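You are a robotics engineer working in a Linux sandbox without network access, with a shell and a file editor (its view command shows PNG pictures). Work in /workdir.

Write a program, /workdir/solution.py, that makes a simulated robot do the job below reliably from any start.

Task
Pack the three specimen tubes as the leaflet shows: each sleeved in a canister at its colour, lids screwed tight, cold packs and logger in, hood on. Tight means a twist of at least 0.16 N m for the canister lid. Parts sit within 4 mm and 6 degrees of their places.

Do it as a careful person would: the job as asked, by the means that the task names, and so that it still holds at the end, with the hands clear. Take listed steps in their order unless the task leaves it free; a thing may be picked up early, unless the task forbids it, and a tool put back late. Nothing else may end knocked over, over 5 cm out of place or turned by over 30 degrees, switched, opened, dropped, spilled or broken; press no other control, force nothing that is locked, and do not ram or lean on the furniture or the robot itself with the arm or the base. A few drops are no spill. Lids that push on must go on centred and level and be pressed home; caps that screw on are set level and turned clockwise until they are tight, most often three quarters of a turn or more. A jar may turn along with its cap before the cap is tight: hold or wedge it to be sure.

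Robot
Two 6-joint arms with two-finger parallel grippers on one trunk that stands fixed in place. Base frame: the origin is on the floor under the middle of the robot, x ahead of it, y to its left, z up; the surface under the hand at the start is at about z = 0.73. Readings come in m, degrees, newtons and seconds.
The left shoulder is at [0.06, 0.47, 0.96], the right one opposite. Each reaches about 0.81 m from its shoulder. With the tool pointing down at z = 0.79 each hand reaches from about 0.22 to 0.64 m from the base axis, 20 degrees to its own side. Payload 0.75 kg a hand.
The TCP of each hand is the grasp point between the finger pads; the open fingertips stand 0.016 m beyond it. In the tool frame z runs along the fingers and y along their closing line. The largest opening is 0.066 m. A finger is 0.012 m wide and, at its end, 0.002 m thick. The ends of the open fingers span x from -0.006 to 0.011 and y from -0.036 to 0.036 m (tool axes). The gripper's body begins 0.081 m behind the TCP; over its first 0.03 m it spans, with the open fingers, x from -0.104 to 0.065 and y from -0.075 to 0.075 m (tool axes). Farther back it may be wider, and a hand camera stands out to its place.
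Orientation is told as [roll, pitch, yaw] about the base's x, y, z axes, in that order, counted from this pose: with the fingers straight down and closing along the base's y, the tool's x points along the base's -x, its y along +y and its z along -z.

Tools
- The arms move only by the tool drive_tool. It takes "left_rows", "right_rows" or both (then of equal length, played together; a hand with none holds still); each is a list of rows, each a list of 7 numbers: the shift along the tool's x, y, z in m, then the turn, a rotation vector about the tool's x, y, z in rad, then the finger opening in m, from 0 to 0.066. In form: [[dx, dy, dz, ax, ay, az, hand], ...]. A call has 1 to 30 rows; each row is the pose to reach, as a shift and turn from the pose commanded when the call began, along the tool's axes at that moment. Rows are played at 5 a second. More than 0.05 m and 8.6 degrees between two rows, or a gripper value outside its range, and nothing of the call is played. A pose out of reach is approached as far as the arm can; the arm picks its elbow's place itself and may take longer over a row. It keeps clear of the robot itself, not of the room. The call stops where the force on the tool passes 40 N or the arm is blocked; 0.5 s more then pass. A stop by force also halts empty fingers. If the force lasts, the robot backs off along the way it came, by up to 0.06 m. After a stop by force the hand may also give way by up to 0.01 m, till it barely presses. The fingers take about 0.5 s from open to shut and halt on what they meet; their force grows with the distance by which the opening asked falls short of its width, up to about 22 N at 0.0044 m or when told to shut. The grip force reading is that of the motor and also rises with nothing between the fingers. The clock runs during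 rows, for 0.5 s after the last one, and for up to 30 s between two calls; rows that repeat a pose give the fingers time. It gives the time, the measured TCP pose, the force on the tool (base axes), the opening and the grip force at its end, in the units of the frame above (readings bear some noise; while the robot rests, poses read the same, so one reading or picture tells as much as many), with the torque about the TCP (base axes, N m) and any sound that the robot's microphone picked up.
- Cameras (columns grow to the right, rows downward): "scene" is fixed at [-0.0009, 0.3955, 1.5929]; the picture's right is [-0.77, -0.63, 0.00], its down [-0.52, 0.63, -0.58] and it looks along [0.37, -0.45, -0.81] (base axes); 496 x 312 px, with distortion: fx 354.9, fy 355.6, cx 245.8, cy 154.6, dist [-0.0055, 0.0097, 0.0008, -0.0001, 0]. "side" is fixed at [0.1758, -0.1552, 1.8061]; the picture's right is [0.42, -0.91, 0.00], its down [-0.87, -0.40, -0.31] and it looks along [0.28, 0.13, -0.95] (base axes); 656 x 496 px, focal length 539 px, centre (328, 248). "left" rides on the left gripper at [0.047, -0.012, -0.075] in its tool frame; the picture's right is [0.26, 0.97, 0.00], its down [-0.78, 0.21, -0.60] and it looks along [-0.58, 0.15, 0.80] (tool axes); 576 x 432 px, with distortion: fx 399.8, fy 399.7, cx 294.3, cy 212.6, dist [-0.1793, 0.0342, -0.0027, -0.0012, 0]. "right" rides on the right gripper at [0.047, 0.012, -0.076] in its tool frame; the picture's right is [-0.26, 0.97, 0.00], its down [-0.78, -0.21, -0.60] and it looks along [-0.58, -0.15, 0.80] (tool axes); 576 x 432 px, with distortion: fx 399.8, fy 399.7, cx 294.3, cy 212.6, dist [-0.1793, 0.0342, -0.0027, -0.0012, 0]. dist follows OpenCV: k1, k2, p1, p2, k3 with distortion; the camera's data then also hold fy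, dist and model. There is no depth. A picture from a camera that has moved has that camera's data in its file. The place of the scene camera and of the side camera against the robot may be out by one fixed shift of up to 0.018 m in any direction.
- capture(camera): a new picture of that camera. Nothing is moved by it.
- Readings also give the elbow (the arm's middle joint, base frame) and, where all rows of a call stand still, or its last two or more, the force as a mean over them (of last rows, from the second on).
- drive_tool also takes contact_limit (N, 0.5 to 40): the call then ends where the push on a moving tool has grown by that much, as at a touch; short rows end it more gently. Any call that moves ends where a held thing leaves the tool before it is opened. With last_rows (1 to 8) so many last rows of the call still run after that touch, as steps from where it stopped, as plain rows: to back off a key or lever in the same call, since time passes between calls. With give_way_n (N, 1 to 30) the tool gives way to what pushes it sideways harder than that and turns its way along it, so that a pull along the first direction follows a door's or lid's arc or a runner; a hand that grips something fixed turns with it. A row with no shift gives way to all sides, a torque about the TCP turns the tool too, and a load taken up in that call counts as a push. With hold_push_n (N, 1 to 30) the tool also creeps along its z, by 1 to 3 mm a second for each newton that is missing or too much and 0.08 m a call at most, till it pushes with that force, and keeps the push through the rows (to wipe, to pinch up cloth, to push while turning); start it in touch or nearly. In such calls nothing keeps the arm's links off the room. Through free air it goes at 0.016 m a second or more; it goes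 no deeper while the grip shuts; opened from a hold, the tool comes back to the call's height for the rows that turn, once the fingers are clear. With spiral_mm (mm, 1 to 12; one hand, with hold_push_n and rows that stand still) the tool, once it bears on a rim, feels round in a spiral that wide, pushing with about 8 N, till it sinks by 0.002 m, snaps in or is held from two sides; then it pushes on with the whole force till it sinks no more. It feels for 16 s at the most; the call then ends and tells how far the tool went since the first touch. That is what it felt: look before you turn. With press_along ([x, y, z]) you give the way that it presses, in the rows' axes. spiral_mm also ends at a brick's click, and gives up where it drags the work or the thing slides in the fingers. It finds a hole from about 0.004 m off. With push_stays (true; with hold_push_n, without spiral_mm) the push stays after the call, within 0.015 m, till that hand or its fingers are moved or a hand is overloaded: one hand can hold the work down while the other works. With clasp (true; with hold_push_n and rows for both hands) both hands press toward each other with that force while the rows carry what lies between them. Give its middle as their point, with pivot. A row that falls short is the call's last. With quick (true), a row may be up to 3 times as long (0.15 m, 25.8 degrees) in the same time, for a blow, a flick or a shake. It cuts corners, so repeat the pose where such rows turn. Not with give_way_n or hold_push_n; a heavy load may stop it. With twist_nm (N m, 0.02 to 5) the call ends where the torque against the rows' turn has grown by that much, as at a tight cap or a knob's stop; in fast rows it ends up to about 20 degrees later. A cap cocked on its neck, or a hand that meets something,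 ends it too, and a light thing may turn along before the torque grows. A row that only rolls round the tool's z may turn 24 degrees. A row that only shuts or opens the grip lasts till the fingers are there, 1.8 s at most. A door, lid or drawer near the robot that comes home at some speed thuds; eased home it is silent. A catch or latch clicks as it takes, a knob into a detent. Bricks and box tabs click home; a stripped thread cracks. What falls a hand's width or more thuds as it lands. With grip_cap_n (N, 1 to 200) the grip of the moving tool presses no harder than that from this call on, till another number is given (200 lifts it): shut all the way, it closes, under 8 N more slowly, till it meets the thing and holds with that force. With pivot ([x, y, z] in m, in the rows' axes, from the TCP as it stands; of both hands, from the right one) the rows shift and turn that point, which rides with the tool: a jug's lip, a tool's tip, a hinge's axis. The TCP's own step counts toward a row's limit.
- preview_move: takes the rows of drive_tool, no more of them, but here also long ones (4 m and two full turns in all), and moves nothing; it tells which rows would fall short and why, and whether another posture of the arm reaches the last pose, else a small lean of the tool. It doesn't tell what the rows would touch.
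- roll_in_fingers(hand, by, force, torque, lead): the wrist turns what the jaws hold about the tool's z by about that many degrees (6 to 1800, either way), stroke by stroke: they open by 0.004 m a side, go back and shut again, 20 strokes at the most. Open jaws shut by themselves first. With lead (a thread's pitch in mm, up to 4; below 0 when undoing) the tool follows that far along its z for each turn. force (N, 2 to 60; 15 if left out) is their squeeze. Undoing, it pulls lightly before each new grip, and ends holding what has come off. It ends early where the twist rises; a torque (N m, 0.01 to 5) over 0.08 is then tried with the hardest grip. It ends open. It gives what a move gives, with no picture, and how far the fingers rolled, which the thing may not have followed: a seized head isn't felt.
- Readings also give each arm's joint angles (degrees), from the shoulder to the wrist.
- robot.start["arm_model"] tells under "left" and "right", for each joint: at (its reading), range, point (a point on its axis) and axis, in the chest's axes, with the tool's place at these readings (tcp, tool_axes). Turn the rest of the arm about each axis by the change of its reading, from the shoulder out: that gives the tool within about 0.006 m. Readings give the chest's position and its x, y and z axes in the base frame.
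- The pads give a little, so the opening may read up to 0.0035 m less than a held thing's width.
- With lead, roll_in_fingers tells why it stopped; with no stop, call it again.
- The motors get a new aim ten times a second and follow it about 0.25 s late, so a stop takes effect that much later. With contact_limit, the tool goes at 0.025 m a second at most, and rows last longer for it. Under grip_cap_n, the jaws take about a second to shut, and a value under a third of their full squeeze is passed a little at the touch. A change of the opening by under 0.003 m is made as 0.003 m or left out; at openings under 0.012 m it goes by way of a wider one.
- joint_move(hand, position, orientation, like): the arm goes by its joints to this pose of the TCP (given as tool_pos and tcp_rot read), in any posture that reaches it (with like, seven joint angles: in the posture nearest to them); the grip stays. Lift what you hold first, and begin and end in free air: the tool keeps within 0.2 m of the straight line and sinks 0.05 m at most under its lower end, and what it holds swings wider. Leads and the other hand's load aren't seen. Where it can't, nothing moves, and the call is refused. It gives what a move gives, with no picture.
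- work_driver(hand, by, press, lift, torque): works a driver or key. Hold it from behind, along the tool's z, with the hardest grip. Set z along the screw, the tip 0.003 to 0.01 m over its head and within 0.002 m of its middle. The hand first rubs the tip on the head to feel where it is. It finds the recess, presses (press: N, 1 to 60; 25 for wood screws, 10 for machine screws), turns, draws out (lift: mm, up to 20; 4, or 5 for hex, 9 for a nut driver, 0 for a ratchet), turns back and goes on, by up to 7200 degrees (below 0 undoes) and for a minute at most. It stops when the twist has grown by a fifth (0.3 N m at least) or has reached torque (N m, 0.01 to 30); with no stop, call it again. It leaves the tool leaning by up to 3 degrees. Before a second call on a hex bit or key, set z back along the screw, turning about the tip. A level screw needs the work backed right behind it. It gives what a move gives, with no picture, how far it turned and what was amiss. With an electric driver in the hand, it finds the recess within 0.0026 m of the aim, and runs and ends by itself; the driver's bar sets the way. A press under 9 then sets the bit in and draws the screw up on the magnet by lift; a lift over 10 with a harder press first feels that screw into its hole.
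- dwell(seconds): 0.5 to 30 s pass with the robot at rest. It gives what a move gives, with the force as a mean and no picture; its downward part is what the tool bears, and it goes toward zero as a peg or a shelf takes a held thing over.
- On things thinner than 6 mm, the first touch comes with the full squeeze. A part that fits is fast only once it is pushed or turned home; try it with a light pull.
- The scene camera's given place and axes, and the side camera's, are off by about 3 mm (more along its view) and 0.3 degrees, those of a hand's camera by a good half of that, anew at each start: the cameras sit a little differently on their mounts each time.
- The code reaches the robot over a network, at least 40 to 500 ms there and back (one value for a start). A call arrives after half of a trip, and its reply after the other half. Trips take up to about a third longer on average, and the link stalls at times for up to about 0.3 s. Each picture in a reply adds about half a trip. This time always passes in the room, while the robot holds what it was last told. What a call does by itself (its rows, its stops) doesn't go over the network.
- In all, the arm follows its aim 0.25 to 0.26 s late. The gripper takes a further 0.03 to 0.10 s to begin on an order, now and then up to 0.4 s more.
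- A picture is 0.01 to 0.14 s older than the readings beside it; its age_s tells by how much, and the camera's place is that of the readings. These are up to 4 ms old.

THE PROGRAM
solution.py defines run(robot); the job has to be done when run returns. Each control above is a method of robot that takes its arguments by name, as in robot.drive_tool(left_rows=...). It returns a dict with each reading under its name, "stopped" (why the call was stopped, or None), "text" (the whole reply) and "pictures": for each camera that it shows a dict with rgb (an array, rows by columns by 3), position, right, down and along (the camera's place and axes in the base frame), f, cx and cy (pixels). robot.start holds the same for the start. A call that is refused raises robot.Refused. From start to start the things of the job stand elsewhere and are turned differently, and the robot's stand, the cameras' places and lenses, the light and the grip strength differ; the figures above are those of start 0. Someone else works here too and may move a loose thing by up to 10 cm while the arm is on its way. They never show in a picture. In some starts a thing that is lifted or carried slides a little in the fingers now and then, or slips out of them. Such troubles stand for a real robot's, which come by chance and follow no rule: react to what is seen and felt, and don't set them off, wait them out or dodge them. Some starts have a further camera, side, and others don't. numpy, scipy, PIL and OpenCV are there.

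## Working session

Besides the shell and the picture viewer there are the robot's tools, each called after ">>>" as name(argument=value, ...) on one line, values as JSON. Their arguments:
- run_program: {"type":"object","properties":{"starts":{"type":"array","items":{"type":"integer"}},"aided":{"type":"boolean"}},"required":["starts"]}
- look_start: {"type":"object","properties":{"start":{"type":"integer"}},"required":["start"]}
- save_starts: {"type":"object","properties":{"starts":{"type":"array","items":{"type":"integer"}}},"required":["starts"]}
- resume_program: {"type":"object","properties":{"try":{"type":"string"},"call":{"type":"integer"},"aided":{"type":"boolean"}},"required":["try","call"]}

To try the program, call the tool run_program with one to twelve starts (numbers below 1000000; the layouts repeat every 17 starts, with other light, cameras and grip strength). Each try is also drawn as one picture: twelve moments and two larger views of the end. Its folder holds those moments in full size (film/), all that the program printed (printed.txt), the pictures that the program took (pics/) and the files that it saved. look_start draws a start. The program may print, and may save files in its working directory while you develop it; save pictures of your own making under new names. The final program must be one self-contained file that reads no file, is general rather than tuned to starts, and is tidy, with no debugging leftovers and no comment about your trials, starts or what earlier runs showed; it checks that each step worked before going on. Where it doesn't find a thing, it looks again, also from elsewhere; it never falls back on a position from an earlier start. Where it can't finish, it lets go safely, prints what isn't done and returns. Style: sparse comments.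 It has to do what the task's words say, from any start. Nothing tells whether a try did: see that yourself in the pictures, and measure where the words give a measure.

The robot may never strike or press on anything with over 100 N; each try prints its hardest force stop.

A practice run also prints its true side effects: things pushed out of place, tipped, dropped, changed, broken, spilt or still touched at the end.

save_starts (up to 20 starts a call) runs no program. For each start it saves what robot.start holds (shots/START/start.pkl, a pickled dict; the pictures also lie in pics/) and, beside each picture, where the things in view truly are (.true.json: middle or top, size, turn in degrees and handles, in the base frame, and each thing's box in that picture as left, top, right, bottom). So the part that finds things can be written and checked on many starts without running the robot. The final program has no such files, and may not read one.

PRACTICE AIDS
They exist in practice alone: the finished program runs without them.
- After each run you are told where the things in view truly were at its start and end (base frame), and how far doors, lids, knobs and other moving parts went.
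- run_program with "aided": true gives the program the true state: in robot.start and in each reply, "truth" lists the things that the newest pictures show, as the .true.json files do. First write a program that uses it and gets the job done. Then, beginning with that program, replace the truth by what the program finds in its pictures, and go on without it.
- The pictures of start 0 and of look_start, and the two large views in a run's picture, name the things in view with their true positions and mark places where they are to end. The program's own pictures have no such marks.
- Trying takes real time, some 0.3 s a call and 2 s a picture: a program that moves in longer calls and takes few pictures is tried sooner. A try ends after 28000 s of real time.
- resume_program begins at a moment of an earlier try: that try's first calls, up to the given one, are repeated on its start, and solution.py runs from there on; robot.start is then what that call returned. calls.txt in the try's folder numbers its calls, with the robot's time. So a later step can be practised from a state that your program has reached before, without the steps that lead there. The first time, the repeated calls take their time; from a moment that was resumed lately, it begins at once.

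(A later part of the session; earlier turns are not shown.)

```bash
cd /workdir && cat src/f_plan.py
```

```text
# ---------------------------------------------------------------- planning

HOVER = 0.014
PLAY = vec(7, 3.5) * MM
STROKE_STEP, STROKE_LIFT = 6 * DEG, 0.035


def over(x):
    return np.maximum(x, 0) ** 2


def strain(q):
    """How awkward joint angles are; inf for none."""
    a = q / DEG
    cost = (0.5 * over((-48 - a[..., 2]) / 8) + over((28 - a[..., 4]) / 15) + over((a[..., 4] - 100) / 12)
            + 0.6 * (a[..., 3] / 100) ** 2 + (a[..., 5] / 130) ** 4
            + 7 * over(1 - np.minimum(q - Q_LOW, Q_HIGH - q) / Q_RESERVE).sum(-1))
    return np.where(np.isnan(cost), np.inf, cost)


class Goal:
    """Where a part is to sit: on the mat, or sunk by depth into the tray or another part.

    It is guided over the last stretch, snug, and may be let go up to drop above its seat.
    """

    def __init__(self, T, depth=0.0, drop=0.0, inside=None, lean=False, snug=None):
        self.T, self.depth, self.drop, self.inside, self.lean = T, depth, drop, inside, lean
        self.snug = depth if snug is None else snug
        self.anchor = inside and inside.T

    def mouth(self, kind):
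        return apply(self.T, (self.snug - kind.half) * EZ)

    def drift(self, kind):
        """How far the mouth of the hole has moved since the goal was set."""
        if not self.inside:
            return np.zeros(3)
        return (apply(self.inside.T @ inv(self.anchor), self.mouth(kind)) - self.mouth(kind)) * (1, 1, 0)

    def seated(self, part):
        """The seated pose that is nearest to the part's own."""
        poses = self.T @ part.kind.turns
        return shifted(poses[np.argmax(poses[:, :3, 0] @ part.T[:3, 0])], self.drift(part.kind))

    def offset(self, part):
        """How far a part is beside and above its seat, and its angle to it."""
        d = gap(part.T, self.seated(part))
        angle = between(part.T[:3, 2], EZ) if part.kind.round else norm(d[3:])
        return norm(d[:2]), d[2], angle

    def holds(self, part):
        beside, above, angle = self.offset(part)
        return beside < 4 * MM and abs(above) < 3 * MM and angle < 5.5 * DEG

    def way_out(self, T):
        return T[..., :3, 2] if self.lean else EZ

    def variants(self, kind):
        """Poses at which the part may be let go, how far above its seat they are and what that costs."""
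        found = [(self.T, 0.0, 0.0)]
        for angle in (-3, -5, -7, -9, -11, -13, 3, 5, 7, 9, 11, 13) * self.lean:
            rise = self.depth - min(0.02, 0.005 + 0.0013 / math.tan(abs(angle) * DEG))
            mouth = apply(self.T, (self.depth - kind.half - 0.008) * EZ)
            T = turned(shifted(self.T, rise * EZ), mouth, rot(self.T[:3, 0] * angle * DEG))
            found.append((T, rise, 2 + abs(angle) / 2))
        poses, rises, costs = (np.repeat(column, len(kind.turns), 0) for column in map(np.array, zip(*found)))
        return poses @ np.tile(kind.turns, (len(found), 1, 1)), rises, costs


class Way:
    """One way for an arm to hold a part at a pose."""

    def __init__(self, arm, grip, width, T, opening, goal=None, rise=0.0):
        self.arm, self.grip, self.width, self.T, self.opening = arm, grip, width, T, opening
        self.goal, self.rise = goal, rise


class Ways:
    """For each grip the cheapest way to take a part at a goal or to leave it there.

    floor is a lower bound on each grip's cost, exact once check has tested that grip for collisions.
    """

    def __init__(self, arm, kind, goal, obstacles, grips=None, extra=0.0):
        self.arm, self.goal, self.obstacles = arm, goal, obstacles
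        self.grips, self.widths, costs = grips or (kind.grips, kind.widths, kind.costs / 2)
        self.poses, self.rises, pose_costs = goal.variants(kind)
        tilt = between(np.einsum('vij,gj->gvi', self.poses[:, :3, :3], self.grips[:, :3, 2]), -EZ)
        self.costs = np.full(tilt.shape, np.inf)
        g, v = np.nonzero(tilt < 78 * DEG)
        tools = self.poses[v] @ self.grips[g]
        cost = strain(arm.solve(tools))
        fine = cost < np.inf
        g, v, tools, cost = g[fine], v[fine], tools[fine], cost[fine]
        lifted = shifted(tools, (goal.depth + HOVER - self.rises[v])[:, None] * goal.way_out(self.poses[v]))
        cost = np.maximum(cost, np.maximum(strain(arm.solve(lifted)), strain(arm.solve(backed(tools, 0.04)))))
        self.costs[g, v] = cost + 0.6 * (tilt[g, v] / (45 * DEG)) ** 2 + costs[g] + pose_costs[v] + extra
        self.floor = self.costs.min(1)
        self.best = {}

    def check(self, g):
        self.floor[g], self.best[g] = np.inf, None
        openings = np.minimum(self.widths[g] + 2 * PLAY, FULL_OPEN)
        drops = np.arange(0, self.goal.drop + 1e-6, 0.004)
        order = np.argsort(self.costs[g])
        for batch in np.array_split(order, len(order) // 4 + 1):
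            batch = batch[self.costs[g, batch] < self.floor[g]]
            if not len(batch):
                break
            poses = self.poses[batch, None]
            poses = shifted(poses, drops[:, None] * self.goal.way_out(poses))
            q = self.arm.solve(poses @ self.grips[g])
            shut = clearance(apply(poses @ self.grips[g], finger_points(self.widths[g])), 0.0, self.obstacles, 0.01)
            for k, opening in enumerate(openings):
                room = np.nan_to_num(np.minimum(shut, clearance(*self.arm.spheres(q, opening), self.obstacles, 0.01))) / MM
                cost = self.costs[g, batch, None] + drops / 0.012 + over((6 - room) / 4) + 0.5 * k
                cost[(room < 1.2) | np.isnan(q[..., 0]) | (self.rises[batch, None] * drops > 0)] = np.inf
                i, j = np.unravel_index(cost.argmin(), cost.shape)
                if cost[i, j] < self.floor[g]:
                    self.floor[g] = cost[i, j]
                    self.best[g] = Way(self.arm, self.grips[g], self.widths[g], poses[i, j], opening, self.goal,
                                       self.rises[batch[i]] + drops[j])
                if self.floor[g] < self.costs[g, batch[0]] + 0.5:
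                    break


class InHand:
    """Stands in for the Ways to take a part that an arm already holds."""

    def __init__(self, arm):
        self.arm, self.floor, self.grips = arm, np.zeros(1), inv(arm.hold)[None]
        self.best = {0: Way(arm, inv(arm.hold), arm.width, None, min(arm.width + 0.014, FULL_OPEN))}


def cheapest(tables, bound=np.inf, barred=()):
    """The cost and the ways of the grip that suits all tables best, if that costs less than bound."""
    while True:
        total = sum(table.floor for table in tables)
        total[list(barred)] = np.inf
        g = int(total.argmin())
        if total[g] >= bound:
            return np.inf, None, None
        unchecked = [table for table in tables if g not in table.best]
        if not unchecked:
            return total[g], [table.best[g] for table in tables], g
        unchecked[0].check(g)


def alike(grips, grip):
    return (norm(grips[:, :3, 3] - grip[:3, 3]) < 0.007) & (norm(grips[:, :3, 1:3] - grip[:3, 1:3]).max(1) < 0.15)


def ranked(table, count, bound):
    """The cheapest ways that differ clearly from each other, with their costs."""
    found, barred = [], []
    while len(found) < count:
        cost, ways, _ = cheapest([table], bound, barred)
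        if ways is None:
            break
        found.append((cost, ways[0]))
        barred += list(np.flatnonzero(alike(table.grips, ways[0].grip)))
    return found


class Plan:
    """How to take a part, and then either where to leave it or how to pass it to the other hand."""

    def __init__(self, cost=np.inf, take=None, leave=None, meet=None):
        self.cost, self.take, self.leave, self.meet = cost, take, leave, meet


class Planner:
    def __init__(self, sight, arms):
        self.sight, self.arms = sight, arms
        self.room = sight.fixtures + [LEAFLET, Body(PLATFORM, arms[0].given_base @ inv(arms[0].shoulder))]
        self.unseen = [Body(slab(ZONE[:, 0] / MM, ZONE[:, 1] / MM, 0, 135, SLATE))]

    def obstacles(self, *without):
        return [b for b in self.room + self.sight.parts + self.unseen if b not in without]

    def where_it_is(self, part):
        """The goal that describes a resting part: depth is how far it has to rise to be free."""
        rises = np.arange(0.01, 0.1, 0.004)
        holders = self.sight.fixtures + [p for p in self.sight.parts if p.placed and p is not part]
        room = clearance(apply(shifted(part.T, rises[:, None] * EZ), part.kind.skin), 0.0, holders)
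        return Goal(part.T, rises[np.argmax(room > 0.006)] - 0.004)

    def spots(self, part):
        """Free places on the mat to stand a part on, the handiest for both arms first."""
        xy = grid(np.arange(-0.16, 0.11, 0.015), np.arange(-0.2, 0.33, 0.015))
        room = clearance(np.c_[xy, np.full(len(xy), 0.021)][:, None], 0.0, self.obstacles(part, MAT, TABLE), 0.08)
        reach = np.max([norm(xy - arm.base[:2, 3]) for arm in self.arms], 0)
        cost = np.where(room > norm(part.shape.hi[:2]) + 0.008, reach - 1.5 * room, np.inf)
        for _ in range(4):
            k = cost.argmin()
            if cost[k] < np.inf:
                for yaw in [0] if part.kind.round else np.arange(0, 360 / len(part.kind.turns), 30) * DEG:
                    yield Goal(pose(np.r_[xy[k], MAT_TOP * MM + part.kind.half], rz(yaw)))
            cost[norm(xy - xy[k]) < 0.06] = np.inf

    def plan(self, part, goal, barred=()):
        """The cheapest start toward a goal: straight, by way of the mat, or from hand to hand."""
        kind, obstacles = part.kind, self.obstacles(part)
        arms = [part.holder] if part.holder else self.arms
        held = part.holder and (inv(part.holder.hold)[None], [part.holder.width], np.zeros(1))
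        start = None if held else self.where_it_is(part)
        takes = {arm: InHand(arm) if held else Ways(arm, kind, start, obstacles) for arm in arms}
        for way in barred:
            if way.arm in takes and not held:
                near = alike(kind.grips, way.grip)
                takes[way.arm].costs[near] += 1
                takes[way.arm].floor[near] += 1
        finals = {arm: Ways(arm, kind, goal, obstacles) for arm in self.arms}
        best = Plan()
        for arm in arms:
            final = Ways(arm, kind, goal, obstacles, held) if held else finals[arm]
            cost, ways, _ = cheapest([takes[arm], final], min(best.cost, 24))
            best = Plan(cost, *ways) if ways else best
        onward = {arm: [finals[arm]] for arm in self.arms}
        if best.cost > kind.detour + 1 and kind is not HOOD:
            for spot in self.spots(part) if kind.stands else ():
                rest = min(cheapest([Ways(arm, kind, spot, obstacles), finals[arm]], 12)[0] for arm in self.arms)
                if rest + kind.detour > best.cost:
                    continue
                for arm in arms:
                    leave = Ways(arm, kind, spot, obstacles, held, rest + kind.detour)
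                    cost, ways, _ = cheapest([takes[arm], leave], min(best.cost, 20))
                    best = Plan(cost, *ways) if ways else best
                if len(onward[arms[0].other]) < 2 and rest < np.inf:
                    for arm in self.arms:
                        onward[arm].append(Ways(arm, kind, spot, obstacles, extra=rest + kind.detour))
                if best.cost < rest + kind.detour + 1.2 < kind.detour + 4:
                    break
            for arm in arms:
                best = self.passing(kind, takes[arm], onward[arm.other], best)
        return best

    def passing(self, kind, takes, onward, best):
        """A plan that passes the part to the other hand, if there is one better than best."""
        toll = 3.0 if not kind.stands else 5.0
        gives = ranked(takes, 40, min(best.cost - toll, 8))
        if not gives:
            return best
        bound = min(best.cost - toll - gives[0][0], 22)
        gets = [found for table in onward for found in ranked(table, 40, bound)]
        giver = takes.arm
        pairs = sorted(((a + b + toll, give, get) for a, give in gives for b, get in gets), key=lambda p: p[0])
        tries = 0
        for cost, give, get in pairs:
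            if cost > best.cost - 0.3 or tries > 12:
                break
            grips = kind.turns @ get.grip
            grips = grips[between(grips[:, :3, 2], give.grip[:3, 2]) > 60 * DEG]
            if not len(grips) or norm(grips[:, :3, 3] - give.grip[:3, 3]).max() < 0.014:
                continue
            pts = apply(grips, np.vstack([finger_points(get.width), finger_points(get.width + 0.014), PALM]))
            room = clearance(pts, 0.0, [Body(gripper_shape(round(w, 3)), give.grip)
                                        for w in (give.width, give.opening)], 0.012) / MM
            if room.max() < 4.5:
                continue
            tries += 1
            awkward, T, k = self.meeting(giver, give.grip, grips[room >= 4.5], over((11 - room[room >= 4.5]) / 5))
            if cost + awkward < best.cost:
                meet = Way(giver.other, grips[room >= 4.5][k], get.width, T, get.width + 0.014)
                best = Plan(cost + awkward, give, meet=meet)
        return best

    def meeting(self, giver, grip, others, costs):
        """The handiest pose in the air for a part in one grip to be taken by one of the others."""
        middle = (giver.base[:3, 3] + giver.other.base[:3, 3]) / 2
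        places = vec(middle[0], middle[1], 0) + grid((0.26, 0.33), (-0.06, 0, 0.06), (0.24,))
        R = leaning(*(grid(np.arange(-20, 141, 20) * -giver.side, np.arange(0, 111, 18), np.arange(-90, 91, 22.5))
                      * DEG).T)
        tools = pose(places[:, None], R).reshape(-1, 4, 4)
        first = giver.solve(tools)
        handy = np.maximum(strain(first), strain(giver.solve(backed(tools, 0.06)))) < 2
        tools, first = tools[handy], first[handy]
        parts = tools @ inv(grip)
        taking = parts[:, None] @ others
        second = giver.other.solve(taking)
        cost = (strain(first)[:, None] + np.maximum(strain(second), strain(giver.other.solve(backed(taking, 0.07))))
                + costs + 0.15 * between(parts[:, :3, 2], EZ)[:, None] ** 2)
        for i, k in zip(*np.unravel_index(np.argsort(cost, None)[:30], cost.shape)):
            if cost[i, k] == np.inf:
                break
            room = [clearance(*arm.spheres(q, 0.04), self.obstacles(giver.part))
                    for arm, q in ((giver, first[i]), (giver.other, second[i, k]))]
            apart = clearance(giver.other.links(second[i, k]), LINK_RADII, giver.bodies(first[i], 0.04))
            if min(room) > 0.03 and apart > 0.02:
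                return cost[i, k] / 2, parts[i], k
        return np.inf, None, None

    def raised(self, arm, q, rise):
        """A tool pose higher than at q, drawn in as far as the arm needs; None if there is none."""
        T = shifted(arm.tool(q), rise * EZ)
        inward = unit((arm.base[:3, 3] - T[:3, 3]) * (1, 1, 0))
        found = shifted(T, np.arange(0, 1.5 * rise, 0.01)[:, None] * inward)
        found = found[strain(arm.solve(found)) < max(strain(q), 3) + 1]
        return found[0] if len(found) else None

    def route(self, arm, goal):
        """Rows of joint angles on a free way to goal: straight up, across and straight down; None if there is none."""
        obstacles = self.obstacles(arm.part) + arm.other.bodies()
        load = (arm.hold, arm.part.kind) if arm.part else ()
        opening = arm.width if arm.part else max(arm.width, arm.opening)

        def room(q):
            return clearance(*arm.spheres(q, opening, *load), obstacles, 0.025)

        def exits(q, sideways):
            """Straight ways out from q, each with its cost and the room at its end."""
            here, start = room(q), arm.tool(q)
            ends = [(rise, self.raised(arm, q, rise)) for rise in (0.025, 0.05, 0.08, 0.12, 0.17, 0.23)]
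            if sideways:
                ways = [-start[:3, 2], unit(EZ - start[:3, 2]), *unit(rz(np.arange(6) * 60 * DEG)[:, :, 0] + 0.3 * EZ)]
                ends += [(2 * length, shifted(start, length * way)) for way in ways for length in (0.05, 0.11)]
            found = [(0.0, q[None], here)]
            for cost, T in ends:
                rows = np.full((1, 6), np.nan) if T is None else arm.line(start, T, 0.02)
                rooms = room(rows) if not np.isnan(rows).any() else [-1]
                if min(rooms) > min(here - 0.002, 0.006):
                    found.append((cost, np.vstack([q, rows]), rooms[-1]))
            return found

        def free(a, b, near_a, near_b):
            q = np.linspace(a, b, 3 + int(np.abs(b - a) @ vec(50, 50, 35, 15, 18, 8)))
            at = arm.tool(q)[:, :3, 3]
            need = np.minimum(near_a - 0.002 + 0.2 * norm(at - at[0]), near_b - 0.002 + 0.2 * norm(at - at[-1]))
            return np.all(room(q) >= np.minimum(need, 0.02))

        if clearance(*arm.spheres(goal, opening, *load), arm.other.bodies()) < 0.004:
            return None
        for sideways in (False, True):
            ups, downs = exits(arm.q, sideways), exits(goal, sideways)
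            pairs = sorted(itertools.product(ups, downs), key=lambda p: sum(c - 6 * min(r, 0.015) for c, _, r in p))
            for (_, up, a), (_, down, b) in pairs[:80]:
                if free(up[-1], down[-1], a, b):
                    return np.vstack([up[1:], arm.swing(up[-1], down[-1]), down[-2::-1]])
            vias = np.array([arm.home, self.tucked(arm, goal), self.tucked(arm, arm.q)])
            if sideways:
                scatter = np.random.default_rng(0).normal(0, 20 * DEG, (12, 1, 6))
                vias = np.clip((vias + scatter).reshape(-1, 6), Q_LOW + 0.1, Q_HIGH - 0.1)
            for via in vias[room(vias) > 0.02]:
                up = next((rows for _, rows, r in ups if free(rows[-1], via, r, 0.025)), None)
                down = up is not None and next((rows for _, rows, r in downs if free(via, rows[-1], 0.025, r)), False)
                if down is not False:
                    return np.vstack([up[1:], arm.swing(up[-1], via), arm.swing(via, down[-1]), down[-2::-1]])
        return None

    def tucked(self, arm, q):
        return np.r_[q[0], arm.home[1:3], q[3] / 2, (q[4] + arm.home[4]) / 2, q[5]]

    def way_back(self, arm, T, opening, part, others=()):
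        """A tool pose clear of a part, from which open fingers slide straight onto it to T."""
        found = []
        for share, length in itertools.product((0, 0.35, 0.7, 1), (0.065, 0.05, 0.035)):
            back = unit(share * EZ - (1 - share) * T[:3, 2]) * length
            q = arm.solve(shifted(T, np.linspace(0.2, 1, 5)[:, None] * back))
            if not np.isnan(q).any():
                spheres = arm.spheres(q, opening)
                room = clearance(*spheres, self.obstacles(part) + list(others), 0.01).min()
                free = clearance(spheres[0][-1], spheres[1], [part], 0.015)
                found.append((share - 25 * length - 400 * room - 100 * free + 0.3 * strain(q[-1]), back))
        if not found:
            raise Setback(f'no room for the {arm.name} hand at the {part.kind.name}')
        return shifted(T, min(found, key=lambda f: f[0])[1])

    def stroke(self, lid):
        """An arm and its tool poses for the longest handy clockwise turn of a lid."""
        yaws = -np.arange(0, 2 * math.pi - 1e-6, STROKE_STEP)
        high = (np.abs(apply(LID.grips, vec(2, 0, 4) * MM)[:, 2] - 0.01) < 1e-6) & (LID.costs < 0.1)
        grips = LID.grips[high & (LID.grips[:, 2, 2] < -0.4)]
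        tools = pose(lid.at, rz(yaws)) @ grips[:, None]
        runs = []
        for arm in self.arms:
            q = arm.solve(tools)
            cost = np.maximum(strain(q), strain(arm.solve(shifted(tools, STROKE_LIFT * EZ))))
            fine = cost < 4
            fine[fine] = clearance(*arm.spheres(q[fine], 0.062), self.obstacles(lid), 0.01) > 3 * MM
            for g, start in zip(*np.nonzero(fine)):
                span = (start + np.arange(26)) % len(yaws)
                smooth = np.r_[True, np.abs(np.diff(q[g, span], axis=0)).max(1) < 20 * DEG]
                span = span[:np.argmin(np.r_[fine[g, span] & smooth, False])]
                price = 3 * between(grips[g, :3, 2], -EZ) + 0.5 * cost[g, span].mean() - len(span) / 4
                runs.append((price, arm, tools[g, span]))
        runs = [run for run in runs if len(run[2]) > 4]
        if not runs:
            raise Setback('no room to turn the lid')
        return min(runs, key=lambda run: run[0])[1:]

    def lay_down(self, arm):
        """A tool pose at which what the arm holds rests on a free place, turned about the vertical at most."""
        part = arm.part
        xy = grid(np.arange(-0.18, 0.11, 0.02), np.arange(-0.4, 0.41, 0.02))
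        places = np.c_[xy, np.full(len(xy), MAT_TOP * MM + part.kind.height(part.T))]
        poses = pose(places[:, None], rz(np.arange(0, 360, 30) * DEG) @ part.T[:3, :3]).reshape(-1, 4, 4)
        tools = poses @ inv(arm.hold)
        q = arm.solve(tools)
        cost = np.maximum(strain(q), strain(arm.solve(shifted(tools, 0.03 * EZ))))
        fine = np.flatnonzero(cost < 4)
        room = np.minimum(clearance(apply(poses[fine], part.kind.skin), 0.0, self.obstacles(part, MAT, TABLE)),
                          3 * clearance(*arm.spheres(q[fine], min(arm.width + 0.014, FULL_OPEN)), self.obstacles(part)))
        if not np.any(room > 0.004):
            raise Setback(f'no room to set the {part.kind.name} down')
        return tools[fine[np.argmax(room - 0.003 * cost[fine])]]

    def push(self, part):
        """An arm and a tool pose that sets its shut fingertips on top of a part."""
        top = part.at + part.T[:3, 2] * part.kind.half * np.sign(part.T[2, 2])
        R = leaning(*(grid(np.arange(-90, 91, 15), np.arange(0, 61, 10), np.arange(-90, 91, 30)) * DEG).T)
        tools = pose(top - R @ FINGERTIP, R)
        found = []
        for arm in self.arms:
            q = arm.solve(shifted(tools[:, None], vec(-0.02, 0.03)[:, None] * EZ))
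            cost = strain(q).max(1) + 2 * between(R[:, :, 2], -EZ) ** 2
            for k in np.argsort(cost)[:min(np.isfinite(cost).sum(), 60)]:
                if clearance(*arm.spheres(q[k], 0.0), self.obstacles(part), 0.01).min() > 3 * MM:
                    found.append((cost[k], arm, tools[k]))
                    break
        if not found:
            raise Setback(f'no room to press the {part.kind.name}')
        return min(found, key=lambda f: f[0])[1:]

    def vantages(self, arm, target, taste, others=(), distances=(0.2, 0.25, 0.3, 0.36, 0.42)):
        """A few joint angles from which the hand's camera sees target; taste prices direction and distance."""
        outward = target - arm.base[:3, 3]
        turns = grid(np.arange(-75, 76, 15), np.arange(-40, 71, 10), np.arange(-75, 76, 25)) * DEG
        R = leaning(math.atan2(outward[1], outward[0]) + turns[:, 0], turns[:, 1], turns[:, 2])
        views = R @ arm.mount[:3, :3] @ unit(vec(0, -0.1, 1))
        far = np.array(distances)[:, None]
        eyes = target - far[..., None] * views
        q = arm.solve(pose(eyes - R @ arm.mount[:3, 3], R))
        cost = 0.5 * strain(q) + np.nan_to_num(taste(views, far, q) + 0.25 * norm(q - arm.q))
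        camera = arm.tool() @ arm.mount
        to = target - camera[:3, 3]
        aimed = between(unit(to), camera[:3, :3] @ unit(vec(0, -0.15, 1))) < 17 * DEG
        cost = np.r_[cost.ravel(), taste(unit(to), norm(to), arm.q) - 0.5 if aimed else np.inf]
        q, eyes = np.vstack([q.reshape(-1, 6), arm.q]), np.vstack([eyes.reshape(-1, 3), camera[:3, 3]])
        order = np.argsort(cost)[:min(np.isfinite(cost).sum(), 1500)]
        marks, given = target + grid(*[(-0.012, 0.012)] * 3), []
        for batch in np.array_split(order, len(order) // 20 + 1):
            room = clearance(*arm.spheres(q[batch], FULL_OPEN), self.obstacles() + list(others), 0.04)
            for k in batch[room > 0.032]:
                met = trace(list(others) + [LEAFLET] + [p for p in self.sight.parts if p.kind is HOOD and not p.holder
                                                        and norm(p.at[:2] - target[:2]) > 0.14],
                            eyes[k], unit(marks - eyes[k]))[0]
                if np.mean(met < norm(marks - eyes[k]) - 0.015) < 0.3 and all(norm(eyes[k] - e) > 0.05 for e in given):
                    yield arm.q if k == len(q) - 1 else q[k]
                    given.append(eyes[k])
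                    if len(given) > 4:
                        return
```

```bash
cd /workdir && sed -n 1,300p src/g_job.py
```

```text
# ---------------------------------------------------------------- looking about and moving

SIDES = (np.array([[-0.22, 0.15], [0.12, 0.49]]), np.array([[-0.25, -0.53], [0.08, -0.05]]))
NEEDED = {LID: 3, CANISTER: 3, SLEEVE: 3, **{kind: 1 for kind in TUBES.values()}, HOOD: 1, PACK: 4, LOGGER: 1}


def from_direction(direction, distance):
    """A taste for views along a direction and from a distance."""
    return lambda views, far, q: 6 * between(views, unit(direction)) ** 2 + ((far - distance) / 0.1) ** 2


def check(stopped):
    if stopped:
        raise Setback(stopped)


class Scout:
    """Moves the arms through free air and finds the parts."""

    def __init__(self, robot):
        world, score = find_bench(Picture(robot.start['pictures']['scene']))
        note('bench', show(world), round(score, 2))  #dev
        self.arms = self.left, self.right = [Arm(robot, name, world) for name in ('left', 'right')]
        self.left.other, self.right.other = self.right, self.left
        self.sight = Sight()
        self.planner = Planner(self.sight, self.arms)
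        self.missing = []

    def move(self, arm, goal, may_ask=True):
        """Goes to joint angles through free air; it may ask the other arm to make room."""
        if np.isnan(goal).any():
            raise Setback(f'out of the {arm.name} arm\'s reach')
        if np.array_equal(goal, arm.q):
            return
        arm.regain_track()
        rows = self.planner.route(arm, goal)
        if rows is None and may_ask:
            self.move(arm.other, arm.other.home, False)
            rows = self.planner.route(arm, goal)
        if rows is None:
            raise Setback(f'no free way for the {arm.name} arm')
        note('move', arm.name, len(rows), goal / DEG)  #dev
        check(arm.play(rows, free=True))

    def park(self, arm):
        if norm(arm.q - arm.home) > 0.1:
            self.move(arm, arm.home)

    def view(self, arm, target, taste):
        q = next(self.planner.vantages(arm, target, taste), None)
        if q is None:
            raise Setback(f'no view for the {arm.name} hand')
        if not arm.part:
            arm.opening = FULL_OPEN
        self.move(arm, q)
        return self.sight.look(arm)

    def calibrate(self, arm):
        """Looks at the tray with the wrist in several postures."""
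        pics = []
        for q4, q5, q6 in ((0, 80, 50), (35, 70, 10), (-25, 60, 100), (0, 100, -10), (20, 90, 80), (-30, 80, 30)):
            wrist = vec(q4 * -arm.side, q5, q6 * -arm.side) * DEG

            def taste(views, far, q):
                return (2 * between(views, -EZ) ** 2 + ((far - 0.28) / 0.1) ** 2
                        + 2 * norm((q[..., 3:] - wrist) * (1, 1.5, 0.8)) ** 2)

            pics.append(self.view(arm, vec(-0.02, 0.03 * arm.side, 0.05), taste))
            note('calibrate', arm.name, pics[-1].sure, round(pics[-1].support, 2), arm.q / DEG)  #dev
            if sum(pic.sure for pic in pics) == 4:
                return [pic for pic in pics if pic.sure]
        raise Setback(f'the {arm.name} camera does not find the tray')

    def scan(self, box, slant=vec(0, 0, 0), arm=None):
        """Pictures from above that between them show all of an area."""
        cells = grid(*(np.linspace(a, b, int((b - a) / 0.03) + 2) for a, b in box.T), [0.04])
        around = cells[:, None] + grid((-0.025, 0.025), (-0.025, 0.025), [0])
        near = norm(cells[:, None] - cells) < 0.1
        need, pics = np.ones(len(cells)), []
        while len(pics) < 7 and (near @ need).max() > (2.5 if pics else 0):
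            k = (near @ need * need).argmax()
            target = np.average(cells, 0, near[k] * need)
            hand = arm or (self.left if target[1] > 0 else self.right)
            pic = self.view(hand, target, from_direction(slant - EZ, 0.35))
            eye = pic.T[:3, 3]
            hidden = trace(pic.screens, eye, unit(around.reshape(-1, 3) - eye))[2].reshape(-1, 4) >= 0
            need[(pic.within(pic.project(around)) & ~hidden).all(1)] = 0
            need[near[k]] *= 0.7
            pics.append(pic)
        return pics

    def lack(self, kind):
        return NEEDED[kind] - sum(part.kind is kind for part in self.sight.parts)

    def hunt(self, kinds, pics, box=ZONE):
        """Adds the parts that are lacking: first those in their racks, then standing ones, then lying ones."""
        for stage, kind in itertools.product(range(3), kinds):
            ups = (None, kind.ups[:1], kind.ups[1:])[stage]
            if self.lack(kind) and ups != ():
                found = (self.sight.hunt(kind, self.lack(kind), pics, ups, box) if stage else
                         self.sight.hunt_at_home(kind, self.lack(kind), pics))
                for part in found:
                    part.pics = pics
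                    note('found', kind.name, show(part.T), round(part.merit, 2))  #dev

    def survey(self):
        """Calibrates both arms and finds what there is; returns the colours of the pockets."""
        self.park(self.left)
        of_tray, pics = [], []
        for arm, side in ((self.right, SIDES[1]), (self.left, SIDES[0])):
            of_tray += self.calibrate(arm)
            pics += self.scan(side, arm=arm)
            self.park(arm)
        labels = self.sight.read_labels(of_tray)
        self.hunt(NEEDED, pics)
        self.search(ZONE)
        self.planner.unseen = []
        return labels

    def search(self, box):
        """Looks for lacking parts in an area, then all over the bench and from other directions."""
        for area, slant in ((box, vec(0, 0, 0)), (ZONE, vec(0.3, 0, 0)), (ZONE, vec(-0.1, 0.3, 0))):
            for half in (np.clip(area, (-1, -0.02), (1, 1)), np.clip(area, (-1, -1), (1, 0.02))):
                lacking = [kind for kind in NEEDED if self.lack(kind)]
                if lacking and np.ptp(half[:, 1]) > 0.04:
                    note('search', [kind.name for kind in lacking], half.ravel())  #dev
                    self.hunt(lacking, self.scan(half, slant), half + [[-0.03], [0.03]])

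    def lose(self, part):
        note('lose', part.kind.name, show(part.T))  #dev
        self.sight.parts.remove(part)
        self.missing.append(part)

    def views_of(self, target):
        """Close pictures of a place from two directions."""
        arm = self.left if target[1] > 0 else self.right
        return [self.view(arm, target, from_direction(vec(0.15, y, -1), 0.25)) for y in (-0.35, 0.35)]

    def find_again(self):
        """Looks for the lost parts: below where they were last, round about, and then everywhere."""
        while self.missing:
            lost = self.missing[0]
            box = np.clip(lost.at[:2] + [[-0.12], [0.12]], *ZONE)
            self.planner.unseen = [Body(slab(*(box.T / MM), 0, 100, SLATE))]
            try:
                if self.lack(lost.kind):
                    pics = self.views_of(np.r_[lost.at[:2], min(lost.at[2], ground(lost.at) + 0.03)])
                    self.sight.hunt_below(lost, pics)
                    self.search(box)
            finally:
                self.planner.unseen = []
            self.missing.pop(0)


# ---------------------------------------------------------------- handling the parts

SQUEEZE = {SLEEVE: 10}
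SEATED = covariance((1, 1, 3), 1.5)
NUDGED = covariance((0.8, 0.8, 0.2), (0.15, 0.15, 0.4))
SLEEVE_SEAT, TUBE_SEAT, LID_SET, LID_TIGHT = 28, 34, 81.8, 76.5
THREAD_TURN, TWIST, LID_OPENING = 720 * DEG, 0.25, 0.062


def held_doubt(tool, part):
    """How a part may sit in the fingers: it slides along the pads and pivots between them."""
    R = tool[:3, :3]
    J = np.hstack([np.vstack([R, 0 * R]), twists(R.T, tool[:3, 3], part.at)])
    return J @ covariance((2.5, 1.2, 2.5), (1.2, 4, 1.5)) @ J.T


def held_fit(sight, part, pics, tool, beliefs):
    """Fits a held part from where it is believed to be, and from where it may have slid or swung to."""
    starts = beliefs + [shifted(turned(beliefs[-1], tool[:3, 3], rot(tool[:3, 1] * pivot * DEG)), -slide * MM * EZ)
                        for pivot, slide in ((0, 7), (10, 0), (-10, 0), (0, 14), (20, 4), (-20, 4), (0, 21))]
    return sight.best_fit(part, pics, starts, held_doubt(tool, part), 0.04 if len(pics) > 1 else 0.15)


def seat(place, kind, floor, R=EYE):
    return pose(vec(*place, floor) * MM + kind.half * EZ, R)


class Handler(Scout):
    """Picks parts up, passes them on and puts them in."""

    def grasp(self, arm, part, way):
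        """Shuts the fingers and checks that the part is between them."""
        arm.set_fingers(0, SQUEEZE.get(part.kind, 200))
        note('grasp', part.kind.name, round(arm.width / MM, 1))  #dev
        if not -0.007 < arm.width - way.width < 0.003:
            arm.set_fingers(way.opening)
            return False
        tool = arm.tool()
        part.T = shifted(part.T, tool[:3, 1] * (tool[:3, 1] @ (tool[:3, 3] - part.at)))
        arm.take(part)
        return True

    def measure(self, arm, pics):
        """Finds from pictures how the part sits in the hand; returns how far its foot was from where it was thought."""
        part, tool = arm.part, arm.tool()
        before = part.T
        beliefs = [before] if arm.hold is arm.first_hold else [before, tool @ arm.first_hold]
        merit = held_fit(self.sight, part, pics, tool, beliefs)
        note('measure', part.kind.name, len(pics), round(merit, 2), part.seen, mmdeg(gap(part.T, before)), show(part.T))  #dev
        if merit < (0.2 if len(pics) > 1 else 0.45):
            part.T = before
        arm.take(part)
        return norm(apply(part.T - before, -part.kind.half * EZ))

    def straddle(self, arm, T):
        """Comes down round a part as wide as the fingers open: one goes first and pushes it clear of the other."""
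        outward = T[:3, 1] * np.sign(T[:3, 1] @ (T[:3, 3] * (3, 1, 0)))
        tip = apply(T, FINGERTIP) + FULL_OPEN / 2 * outward
        rolled = shifted(turned(T, tip, rot(unit(np.cross(EZ, outward)) * 10 * DEG)), 0.002 * EZ)
        poses = [shifted(rolled, d) for d in (0.005 * outward + 0.018 * EZ, 0.005 * outward, -0.0015 * outward)]
        check(arm.trail(poses + [shifted(T, -0.004 * outward)], 0.005))

    def pick(self, part, way):
        arm, planned = way.arm, part.T
        arm.opening = way.opening
        back = self.planner.way_back(arm, way.T @ way.grip, way.opening, part)
        self.move(arm, arm.solve(back))
        pic = self.sight.look(arm)
        merit = self.sight.merit(part, [pic], covariance((3, 3, 1), (1, 1, 4)))
        note('pick', part.kind.name, arm.name, round(merit, 2), part.seen, mmdeg(gap(part.T, planned)), show(part.T), 'tilt', round(between((way.T @ way.grip)[:3, 2], -EZ) / DEG))  #dev
        if merit < 0.25:
            part.T = planned
            self.lose(part)
            raise Setback(f'the {part.kind.name} is no longer where it was')
        for other in self.sight.gone(pic):
            self.lose(other)
        if self.missing:
            raise Setback('something has been moved')
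        T = part.T @ inv(planned) @ way.T @ way.grip
        if way.width < FULL_OPEN - 0.003:
            check(arm.glide(T, 0.01, free=True))
        else:
            self.straddle(arm, T)
        note('at grip', mmdeg(gap(arm.tool(), T)), arm.force)  #dev
        if not self.grasp(arm, part, way):
            self.lose(part)
            arm.glide(back)
            raise Setback(f'missed the {part.kind.name}')
        check(arm.glide(shifted(arm.tool(), (way.goal.depth + HOVER) * EZ), 0.01))
        self.measure(arm, [self.sight.look(arm)])

    def hand_over(self, part, way):
        giver, taker = way.arm.other, way.arm
        self.move(giver, giver.solve(way.T @ inv(giver.hold)))
        taker.opening = way.opening
        self.move(taker, taker.solve(backed(part.T @ way.grip, 0.06)))
        self.measure(giver, [self.sight.look(taker), self.sight.look(giver)])
        back = taker.tool()
        check(taker.glide(part.T @ way.grip, 0.008, free=True))
        if not self.grasp(taker, part, way):
            taker.glide(back)
            raise Setback(f'missed the {part.kind.name} in the other hand')
        giver.give_up()
        giver.set_fingers(giver.width + 0.014)
        start = giver.tool()
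        for length in (0.06, 0.075, 0.09):
            check(giver.glide(backed(start, length)))
            room = clearance(apply(giver.tool(), finger_points(giver.width)), 0.0, [part])
            note('  gave', round(room / MM), giver.force)  #dev
            if room > 0.006:
                break
        self.measure(taker, [self.sight.look(taker), self.sight.look(giver)])

    def post_watcher(self, arm, target, postures):
        """Brings the other hand's camera to where it sees target from the side; False if it can't get there."""
        closing = unit(arm.tool()[:3, 1] * (1, 1, 0))
        watcher, distance = arm.other, 0.14 + 1.3 * arm.part.shape.radius

        def taste(views, far, q):
            across = 1 - (unit(views * (1, 1, 0)) @ closing) ** 2
            return 8 * (between(views, -EZ) - 55 * DEG) ** 2 + 1.2 * across + ((far - distance) / 0.1) ** 2

        watcher.opening = FULL_OPEN
        bodies = [body for q in postures for body in arm.bodies(q)]
        for q in self.planner.vantages(watcher, target, taste, bodies):
            if q is watcher.q or self.planner.route(watcher, q) is not None:
                self.move(watcher, q, False)
                return True
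        return False

    def put(self, part, way):
        """Lowers the part into its place under the eyes of both hands, and lets go."""
        arm, goal, kind = way.arm, way.goal, part.kind

        def tool_at(height, aside=0):
            """The tool's pose with the part so high above its seat."""
            shift = (height - way.rise) * goal.way_out(way.T) + goal.drift(kind) + aside
            return shifted(way.T, shift) @ inv(arm.hold)

        def sinks(height, aside=0):
            stopped = arm.glide(tool_at(height, aside), 0.005)
            short = arm.miss(tool_at(height, aside), apply(arm.hold, -kind.half * EZ))
            note('  down to', round(height / MM), 'miss', short / MM, arm.force, stopped)  #dev
            if stopped and 'left the tool' in stopped:
```

```bash
cd /workdir && sed -n 300,600p src/g_job.py; cat src/z_dev.py; cat n.sh ed.py
```

```text
            if stopped and 'left the tool' in stopped:
                raise Setback(stopped)
            return not stopped and short[2] > -0.006

        def enters(aside):
            check(arm.settle(tool_at(goal.snug + 0.006, aside), apply(arm.hold, -kind.half * EZ)))
            return sinks(max(way.rise, goal.snug - 0.013), aside)

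        hover = goal.depth + HOVER
        self.move(arm, arm.solve(tool_at(hover)))
        postures = [arm.q, arm.solve(tool_at(way.rise)), arm.solve(backed(tool_at(way.rise), 0.04))]
        watched = goal.inside is not None and self.post_watcher(arm, goal.mouth(kind) + 0.015 * EZ, postures)
        eyes = [arm, arm.other] if watched else [arm]
        note('put', kind.name, arm.name, len(eyes), show(way.T), 'rise', round(way.rise / MM), 'tilt', round(between(tool_at(0)[:3, 2], -EZ) / DEG))  #dev
        for attempt in range(3):
            for _ in range(3):
                pics = [self.sight.look(eye) for eye in eyes]
                if goal.inside in self.sight.parts:
                    self.sight.follow(goal.inside, pics, NUDGED)
                    note('  inside', show(goal.inside.T))  #dev
                if self.measure(arm, pics) < 0.003:
                    break
                check(arm.glide(tool_at(hover), free=True))
            around = 0.0018 * rz((np.arange(4) * 90 + 45 * attempt) * DEG)[:, :, 0]
            if any(enters(aside) for aside in [0, *around[:4 * attempt]]):
                if way.rise >= goal.snug - 0.013 or sinks(way.rise):
                    break
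            check(arm.glide(tool_at(hover)))
            arm.regain_track()
        else:
            raise Setback(f'the {kind.name} does not go in')
        part.goal = goal
        self.let_go(arm, way.opening)
        self.locate(part, [self.sight.look(eye) for eye in eyes], way.rise)

    def let_go(self, arm, opening):
        part = arm.part
        arm.set_fingers(opening)
        arm.give_up()
        check(arm.glide(self.planner.way_back(arm, arm.tool(), opening, part)))

    def locate(self, part, pics, highest):
        """Finds a part that was left at its goal, or up to some height above it."""
        left, seated = part.T, part.goal.seated(part)
        starts = [shifted(seated, height * EZ) for height in np.arange(0, highest + 0.012, 0.007)] + [left]
        merit = self.sight.best_fit(part, pics, starts, SEATED)
        note('left', part.kind.name, round(merit, 2), part.seen, mmdeg(gap(part.T, seated)))  #dev
        if merit < 0.4 or not part.goal.holds(part):
            merit = self.sight.best_fit(part, pics + self.views_of(part.at), starts, SEATED)
            note('left again', part.kind.name, round(merit, 2), part.seen, mmdeg(gap(part.T, seated)))  #dev
        if merit < 0.27:
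            part.T = left
            self.lose(part)
            raise Setback(f'the {part.kind.name} is not where it was left')

    def press(self, part):
        """Pushes a part that stands proud of its seat down with the shut fingertips."""
        arm, T = self.planner.push(part)
        above = shifted(T, 0.03 * EZ)
        arm.opening = 0.0
        self.move(arm, arm.solve(above))
        travel = part.goal.offset(part)[1]
        arm.glide(shifted(T, -(travel + 0.015) * EZ), 0.006)
        note('press', part.kind.name, round(travel / MM), arm.miss(T, FINGERTIP) / MM, arm.force)  #dev
        check(arm.glide(above))
        self.locate(part, self.views_of(part.at), travel)

    def recover(self):
        """After a setback: notes what has left the fingers, and lifts the hands clear."""
        for arm in self.arms:
            part = arm.part
            if part:
                arm.set_fingers(0, SQUEEZE.get(part.kind, 200))
                if arm.width < 0.008:
                    arm.give_up()
                    self.lose(part)
            if arm.adrift:
                T = self.planner.raised(arm, arm.q, 0.05)
                if T is not None:
                    arm.glide(T)

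    def persist(self, action, *args, tries=8):
        """Repeats an action until it gives a result; gives up after so many setbacks."""
        for _ in range(4 * tries):
            try:
                self.find_again()
                result = action(*args)
                if result:
                    return result
            except Setback as setback:
                note('SETBACK', setback)  #dev
                tries -= 1
                self.recover()
                if not tries:
                    raise
        raise Setback('no progress')

    def bring(self, kind, goal, rank=lambda part: abs(part.at[1]), tries=8):
        """Takes a loose part of a kind to a goal, and returns it once it sits there."""
        barred, pressed, chosen = [], [], []

        def advance():
            loose = sorted((p for p in self.sight.parts if p.kind is kind and not p.placed),
                           key=lambda p: (not p.holder, norm((p.at - goal.T[:3, 3])[:2]) > 0.06, p not in chosen, rank(p)))
            if not loose:
                self.search(ZONE)
                raise Setback(f'no {kind.name} is to be seen')
            part = loose[0]
            if not part.holder:
                beside, above, _ = goal.offset(part)
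                if goal.holds(part):
                    part.goal, part.placed = goal, True
                    return part
                if beside < 0.008 and 0 < above < goal.snug - 0.004 and not kind.stands and len(pressed) < 2:
                    part.goal = goal
                    pressed.append(part)
                    return self.press(part)
            for part in loose[:1] if part.holder else loose:
                plan = self.planner.plan(part, goal, barred)
                if plan.take:
                    chosen[:] = [part]
                    return self.carry_out(part, plan, barred)
            if part.holder:
                self.set_down(part.holder)
            raise Setback(f'no {kind.name} can be brought')

        return self.persist(advance, tries=tries)

    def carry_out(self, part, plan, barred):
        """Does the next stage of a plan; a grip that fails is added to barred."""
        note('plan', part.kind.name, round(plan.cost, 1), 'held' * bool(part.holder), 'meet' if plan.meet else 'goal' if plan.leave.goal.inside else 'spot')  #dev
        try:
            if not part.holder:
                self.pick(part, plan.take)
            elif plan.meet:
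                self.hand_over(part, plan.meet)
            else:
                self.put(part, plan.leave)
        except Setback:
            barred.append(plan.take)
            raise

    def set_down(self, arm):
        """Lowers what a hand holds onto the freest place that it reaches, whichever way up it is, and lets go."""
        part = arm.part
        T = self.planner.lay_down(arm)
        self.move(arm, arm.solve(shifted(T, 0.03 * EZ)))
        arm.glide(T, 0.006)
        self.let_go(arm, min(arm.width + 0.014, FULL_OPEN))
        self.lose(part)


# ---------------------------------------------------------------- the job

class Packer(Handler):
    def twist(self, arm, path, limit):
        """Plays a stroke in short calls; returns why it ended early, or None."""
        for rows in np.array_split(path, len(path) // 8 + 1):
            stopped = arm.play(rows, slight=0.5 * DEG, twist_nm=limit)
            if stopped or abs(arm.moment[2]) > limit + 0.1:
                return stopped or 'the torque is high'
        return None

    def turn(self, lid, angle):
        """Turns a lid clockwise by an angle, or back if that is negative; returns the turn and if it met resistance."""
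        arm, tools = self.planner.stroke(lid)
        tools = tools[:int(abs(angle) / STROKE_STEP) + 2][::1 if angle > 0 else -1]
        arm.opening = LID_OPENING
        self.move(arm, arm.solve(shifted(tools[0], STROKE_LIFT * EZ)))
        planned = lid.at
        self.sight.follow(lid, [self.sight.look(arm)], SEATED)
        tools = shifted(tools, (lid.at - planned) * (1, 1, 0))
        forth, back = arm.solve(shifted(tools[1:], -0.004 * np.sign(angle) * EZ)), arm.solve(tools[-2::-1])
        if np.isnan(forth + back).any():
            raise Setback('the lid is out of reach')
        check(arm.settle(tools[0]))
        done, stopped = 0.0, None
        while not stopped and done < abs(angle):
            if done:
                check(arm.play(back))
            arm.set_fingers(0)
            start = arm.tool()
            gripped = abs(arm.width - 0.051) < 0.005
            stopped = self.twist(arm, forth, TWIST if angle > 0 else 2 * TWIST) if gripped else 'missed the lid'
            done += max(abs(gap(arm.tool(), start)[5]), DEG)
            note('stroke', arm.name, 'tilt', round(between(start[:3, 2], -EZ) / DEG), round(done / DEG), round(arm.width / MM, 1), mmdeg(gap(arm.tool(), start))[:3], arm.moment, (stopped or '')[:60])  #dev
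            arm.set_fingers(LID_OPENING)
        check(arm.glide(shifted(arm.tool(), STROKE_LIFT * EZ)))
        self.sight.best_fit(lid, [self.sight.look(arm)], [shifted(lid.T, -k * MM * EZ) for k in (0, 3, 6)], SEATED, 0)
        note('lid', show(lid.T))  #dev
        if stopped and 'torque' not in stopped:
            raise Setback(stopped)
        return done, bool(stopped)

    def close(self, canister):
        """Sets a lid on a canister and screws it down until it withstands the twist from a fresh grip."""
        goal = Goal(seat(canister.at[:2] / MM, LID, LID_SET), 0.042, 0.0, canister, snug=0.009)
        for _ in range(3):
            lid, total, firm = self.bring(LID, goal), 0.0, False
            while total < 1.6 * THREAD_TURN:
                angle = 30 * DEG if firm else max(THREAD_TURN - total, 0) + 90 * DEG
                done, firm = self.persist(self.turn, lid, angle, tries=3)
                total += done
                if firm and done < 25 * DEG:
                    if total > 0.85 * THREAD_TURN or lid.at[2] - LID.half < (LID_TIGHT + 1.5) * MM:
                        return
                    break
            self.persist(self.turn, lid, -min(total, THREAD_TURN) - 60 * DEG, tries=3)
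            lid.placed = False
            self.persist(self.take_off, lid)
        raise Setback('the lid does not screw down')

    def take_off(self, lid):
        plan = self.planner.plan(lid, lid.goal)
        if not plan.take:
            raise Setback('the lid cannot be taken off')
        self.pick(lid, plan.take)
        return True

    def steps(self):
        """Does the steps of the leaflet; yields the name of each before it is begun."""
        yield 'finding the parts'
        labels, tray = self.persist(self.survey, tries=3), self.sight.tray
        pockets = list(zip(POCKETS, labels))[::-1]
        yield 'canisters in the pockets'
        canisters = [self.bring(CANISTER, Goal(seat(place, CANISTER, TRAY_FLOOR), 0.035, 0.012, tray))
                     for place, _ in pockets]
        yield 'sleeves in the canisters'
        sleeves = [self.bring(SLEEVE, Goal(seat(c.at[:2] / MM, SLEEVE, SLEEVE_SEAT), 0.063, 0.02, c)) for c in canisters]
        yield 'tubes in the sleeves'
        for sleeve, (_, colour) in zip(sleeves, pockets):
            self.bring(TUBES[colour], Goal(seat(sleeve.at[:2] / MM, TUBES[colour], TUBE_SEAT), 0.07, 0.02, sleeve))
        yield 'lids screwed tight'
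        for canister in canisters:
            self.close(canister)
        yield 'cold packs in'
        for place in sorted(SLOTS, key=lambda p: (-p[1], -p[0])):
            self.bring(PACK, Goal(seat(place, PACK, TRAY_FLOOR, ACROSS), 0.035, 0.024, tray, lean=True),
                       lambda part: abs(part.T[2, 2]) > 0.5)
        yield 'logger in'
        self.bring(LOGGER, Goal(seat(LOGGER_SLOT, LOGGER, TRAY_FLOOR, ACROSS), 0.035, 0.02, tray))
        yield 'hood on'
        self.bring(HOOD, Goal(seat((0, 0), HOOD, LEDGE, ACROSS.T), 0.09, 0.0, tray, snug=0.015))

    def withdraw(self, arm):
        if arm.part:
            self.set_down(arm)
        self.missing = []
        self.park(arm)
        return True


STEPS = ['finding the parts', 'canisters in the pockets', 'sleeves in the canisters', 'tubes in the sleeves',
         'lids screwed tight', 'cold packs in', 'logger in', 'hood on']


def run(robot):
    packer, step = Packer(robot), STEPS[0]
    try:
        for step in packer.steps():
            note('STEP', step)  #dev
        print('Packed: all steps are done.')
    except Setback as setback:
        print(f'Stopped ({setback}). Not done: {", ".join(STEPS[STEPS.index(step):])}.')
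    packer.missing = []
    for arm in packer.arms:
        try:
            packer.persist(packer.withdraw, arm, tries=2)
        except Setback as setback:
            print(f'The {arm.name} arm stays where it is: {setback}.')
# ---- dev only
import pickle, time, os, sys
np.set_printoptions(precision=2, suppress=True, linewidth=200)
NOTES = []
def note(*a):
    s = ' '.join(str(x) for x in a); NOTES.append(s)
    if os.environ.get('V'): print(s)
def show(T):
    e = Rotation.from_matrix(T[:3, :3])
    return '(%.1f %.1f %.1f | yaw %.1f tilt %.1f)' % (*(T[:3, 3] / MM), math.atan2(T[1, 0], T[0, 0]) / DEG, between(T[:3, 2], EZ) / DEG)
def mmdeg(d): return np.round(np.r_[d[:3] / MM, d[3:] / DEG], 1)
def overlay(sight, pic, chosen=None, s=1.5):
    im = cv2.resize(pic.rgb[..., ::-1].copy(), None, fx=s, fy=s, interpolation=cv2.INTER_CUBIC)
    B = sight.bodies(pic, *(chosen or []))
    for ch, col in ((sight.fixtures, (255, 255, 0)), (chosen or sight.parts, (255, 0, 255))):
        if ch:
            for u in Outline(pic, B, ch, 4.0).uv: cv2.circle(im, tuple(np.round(((u + 0.5) * s - 0.5) * 8).astype(int).tolist()), 6, col, -1, cv2.LINE_AA, 3)
    return im
class Rec:
    def __init__(self, robot):
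        self.r, self.start, self.Refused, self.log = robot, robot.start, robot.Refused, []
    def __getattr__(self, name):
        def f(**k):
            try: rep = getattr(self.r, name)(**k)
            except self.Refused as e:
                self.log.append((name, k, str(e))); note('REFUSED', name, e); raise
            c = dict(rep); c['pictures'] = {n: {a: b for a, b in p.items() if a != 'rgb'} for n, p in (rep.get('pictures') or {}).items()}
            self.log.append((name, k, c)); NOTES.append('#%d %s %s' % (len(self.log), name, k.get('camera') or rep.get('stopped') or ''))
            return rep
        return f
class Done(BaseException): pass
class Replay:
    class Refused(Exception): pass
    def __init__(self, folder):
        import glob
        self.start, self.log = pickle.load(open(folder + '/log.pkl', 'rb')); self.i = 0
        files = sorted(glob.glob(folder + '/pics/*.png'), key=lambda f: int(f.split('/')[-1].split('_')[0]))
        files = [f for f in files if not f.split('/')[-1].startswith('000_')]
        self.files = dict(zip([i for i, l in enumerate(self.log) if l[0] == 'capture'], files)); self.stop = 1e9
    def reply(self, i):
        n, k, rep = self.log[i]
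        if n == 'capture': rep['pictures'][k['camera']]['rgb'] = cv2.imread(self.files[i])[..., ::-1]
        return rep
    def __getattr__(self, name):
        def f(**k):
            if self.i >= min(len(self.log), self.stop): raise Done('end')
            n, k0, rep = self.log[self.i]
            if n != name or set(k) != set(k0): raise Done('diverged at %d: %s %s vs %s %s' % (self.i + 1, name, list(k), n, list(k0)))
            self.i += 1
            if isinstance(rep, str): raise self.Refused(rep)
            return self.reply(self.i - 1)
        return f
def recorded(main):
    def run(robot):
        import traceback
        r = Rec(robot); t = time.process_time()
        try: main(r)
        except Exception as e: print('CRASH', repr(e)[:100]); NOTES.append(traceback.format_exc())
        finally:
            pickle.dump((dict(robot.start), r.log), open('log.pkl', 'wb')); open('notes.txt', 'w').write('\n'.join(NOTES) + '\n')
            print('cpu %.0f' % (time.process_time() - t), 'setbacks', sum('SETBACK' in n for n in NOTES))
    return run
if 'run' in globals(): run_final = run; run = recorded(run)
#!/bin/bash
grep -v '^#\|^servo\|^seed\|^homes\|flip\|^calib\|^move\|^found\|^settle\|^at grip' /workdir/runs/$1/notes.txt | sed 's/  */ /g'
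def sub(f,old,new):
    s=open('/workdir/src/'+f).read(); assert s.count(old)==1,(f,s.count(old),old); open('/workdir/src/'+f,'w').write(s.replace(old,new))
def cut(f,a,b,new):
    s=open('/workdir/src/'+f).read(); i=s.index(a); j=s.index(b,i) if b else len(s); open('/workdir/src/'+f,'w').write(s[:i]+new+s[j:])
```

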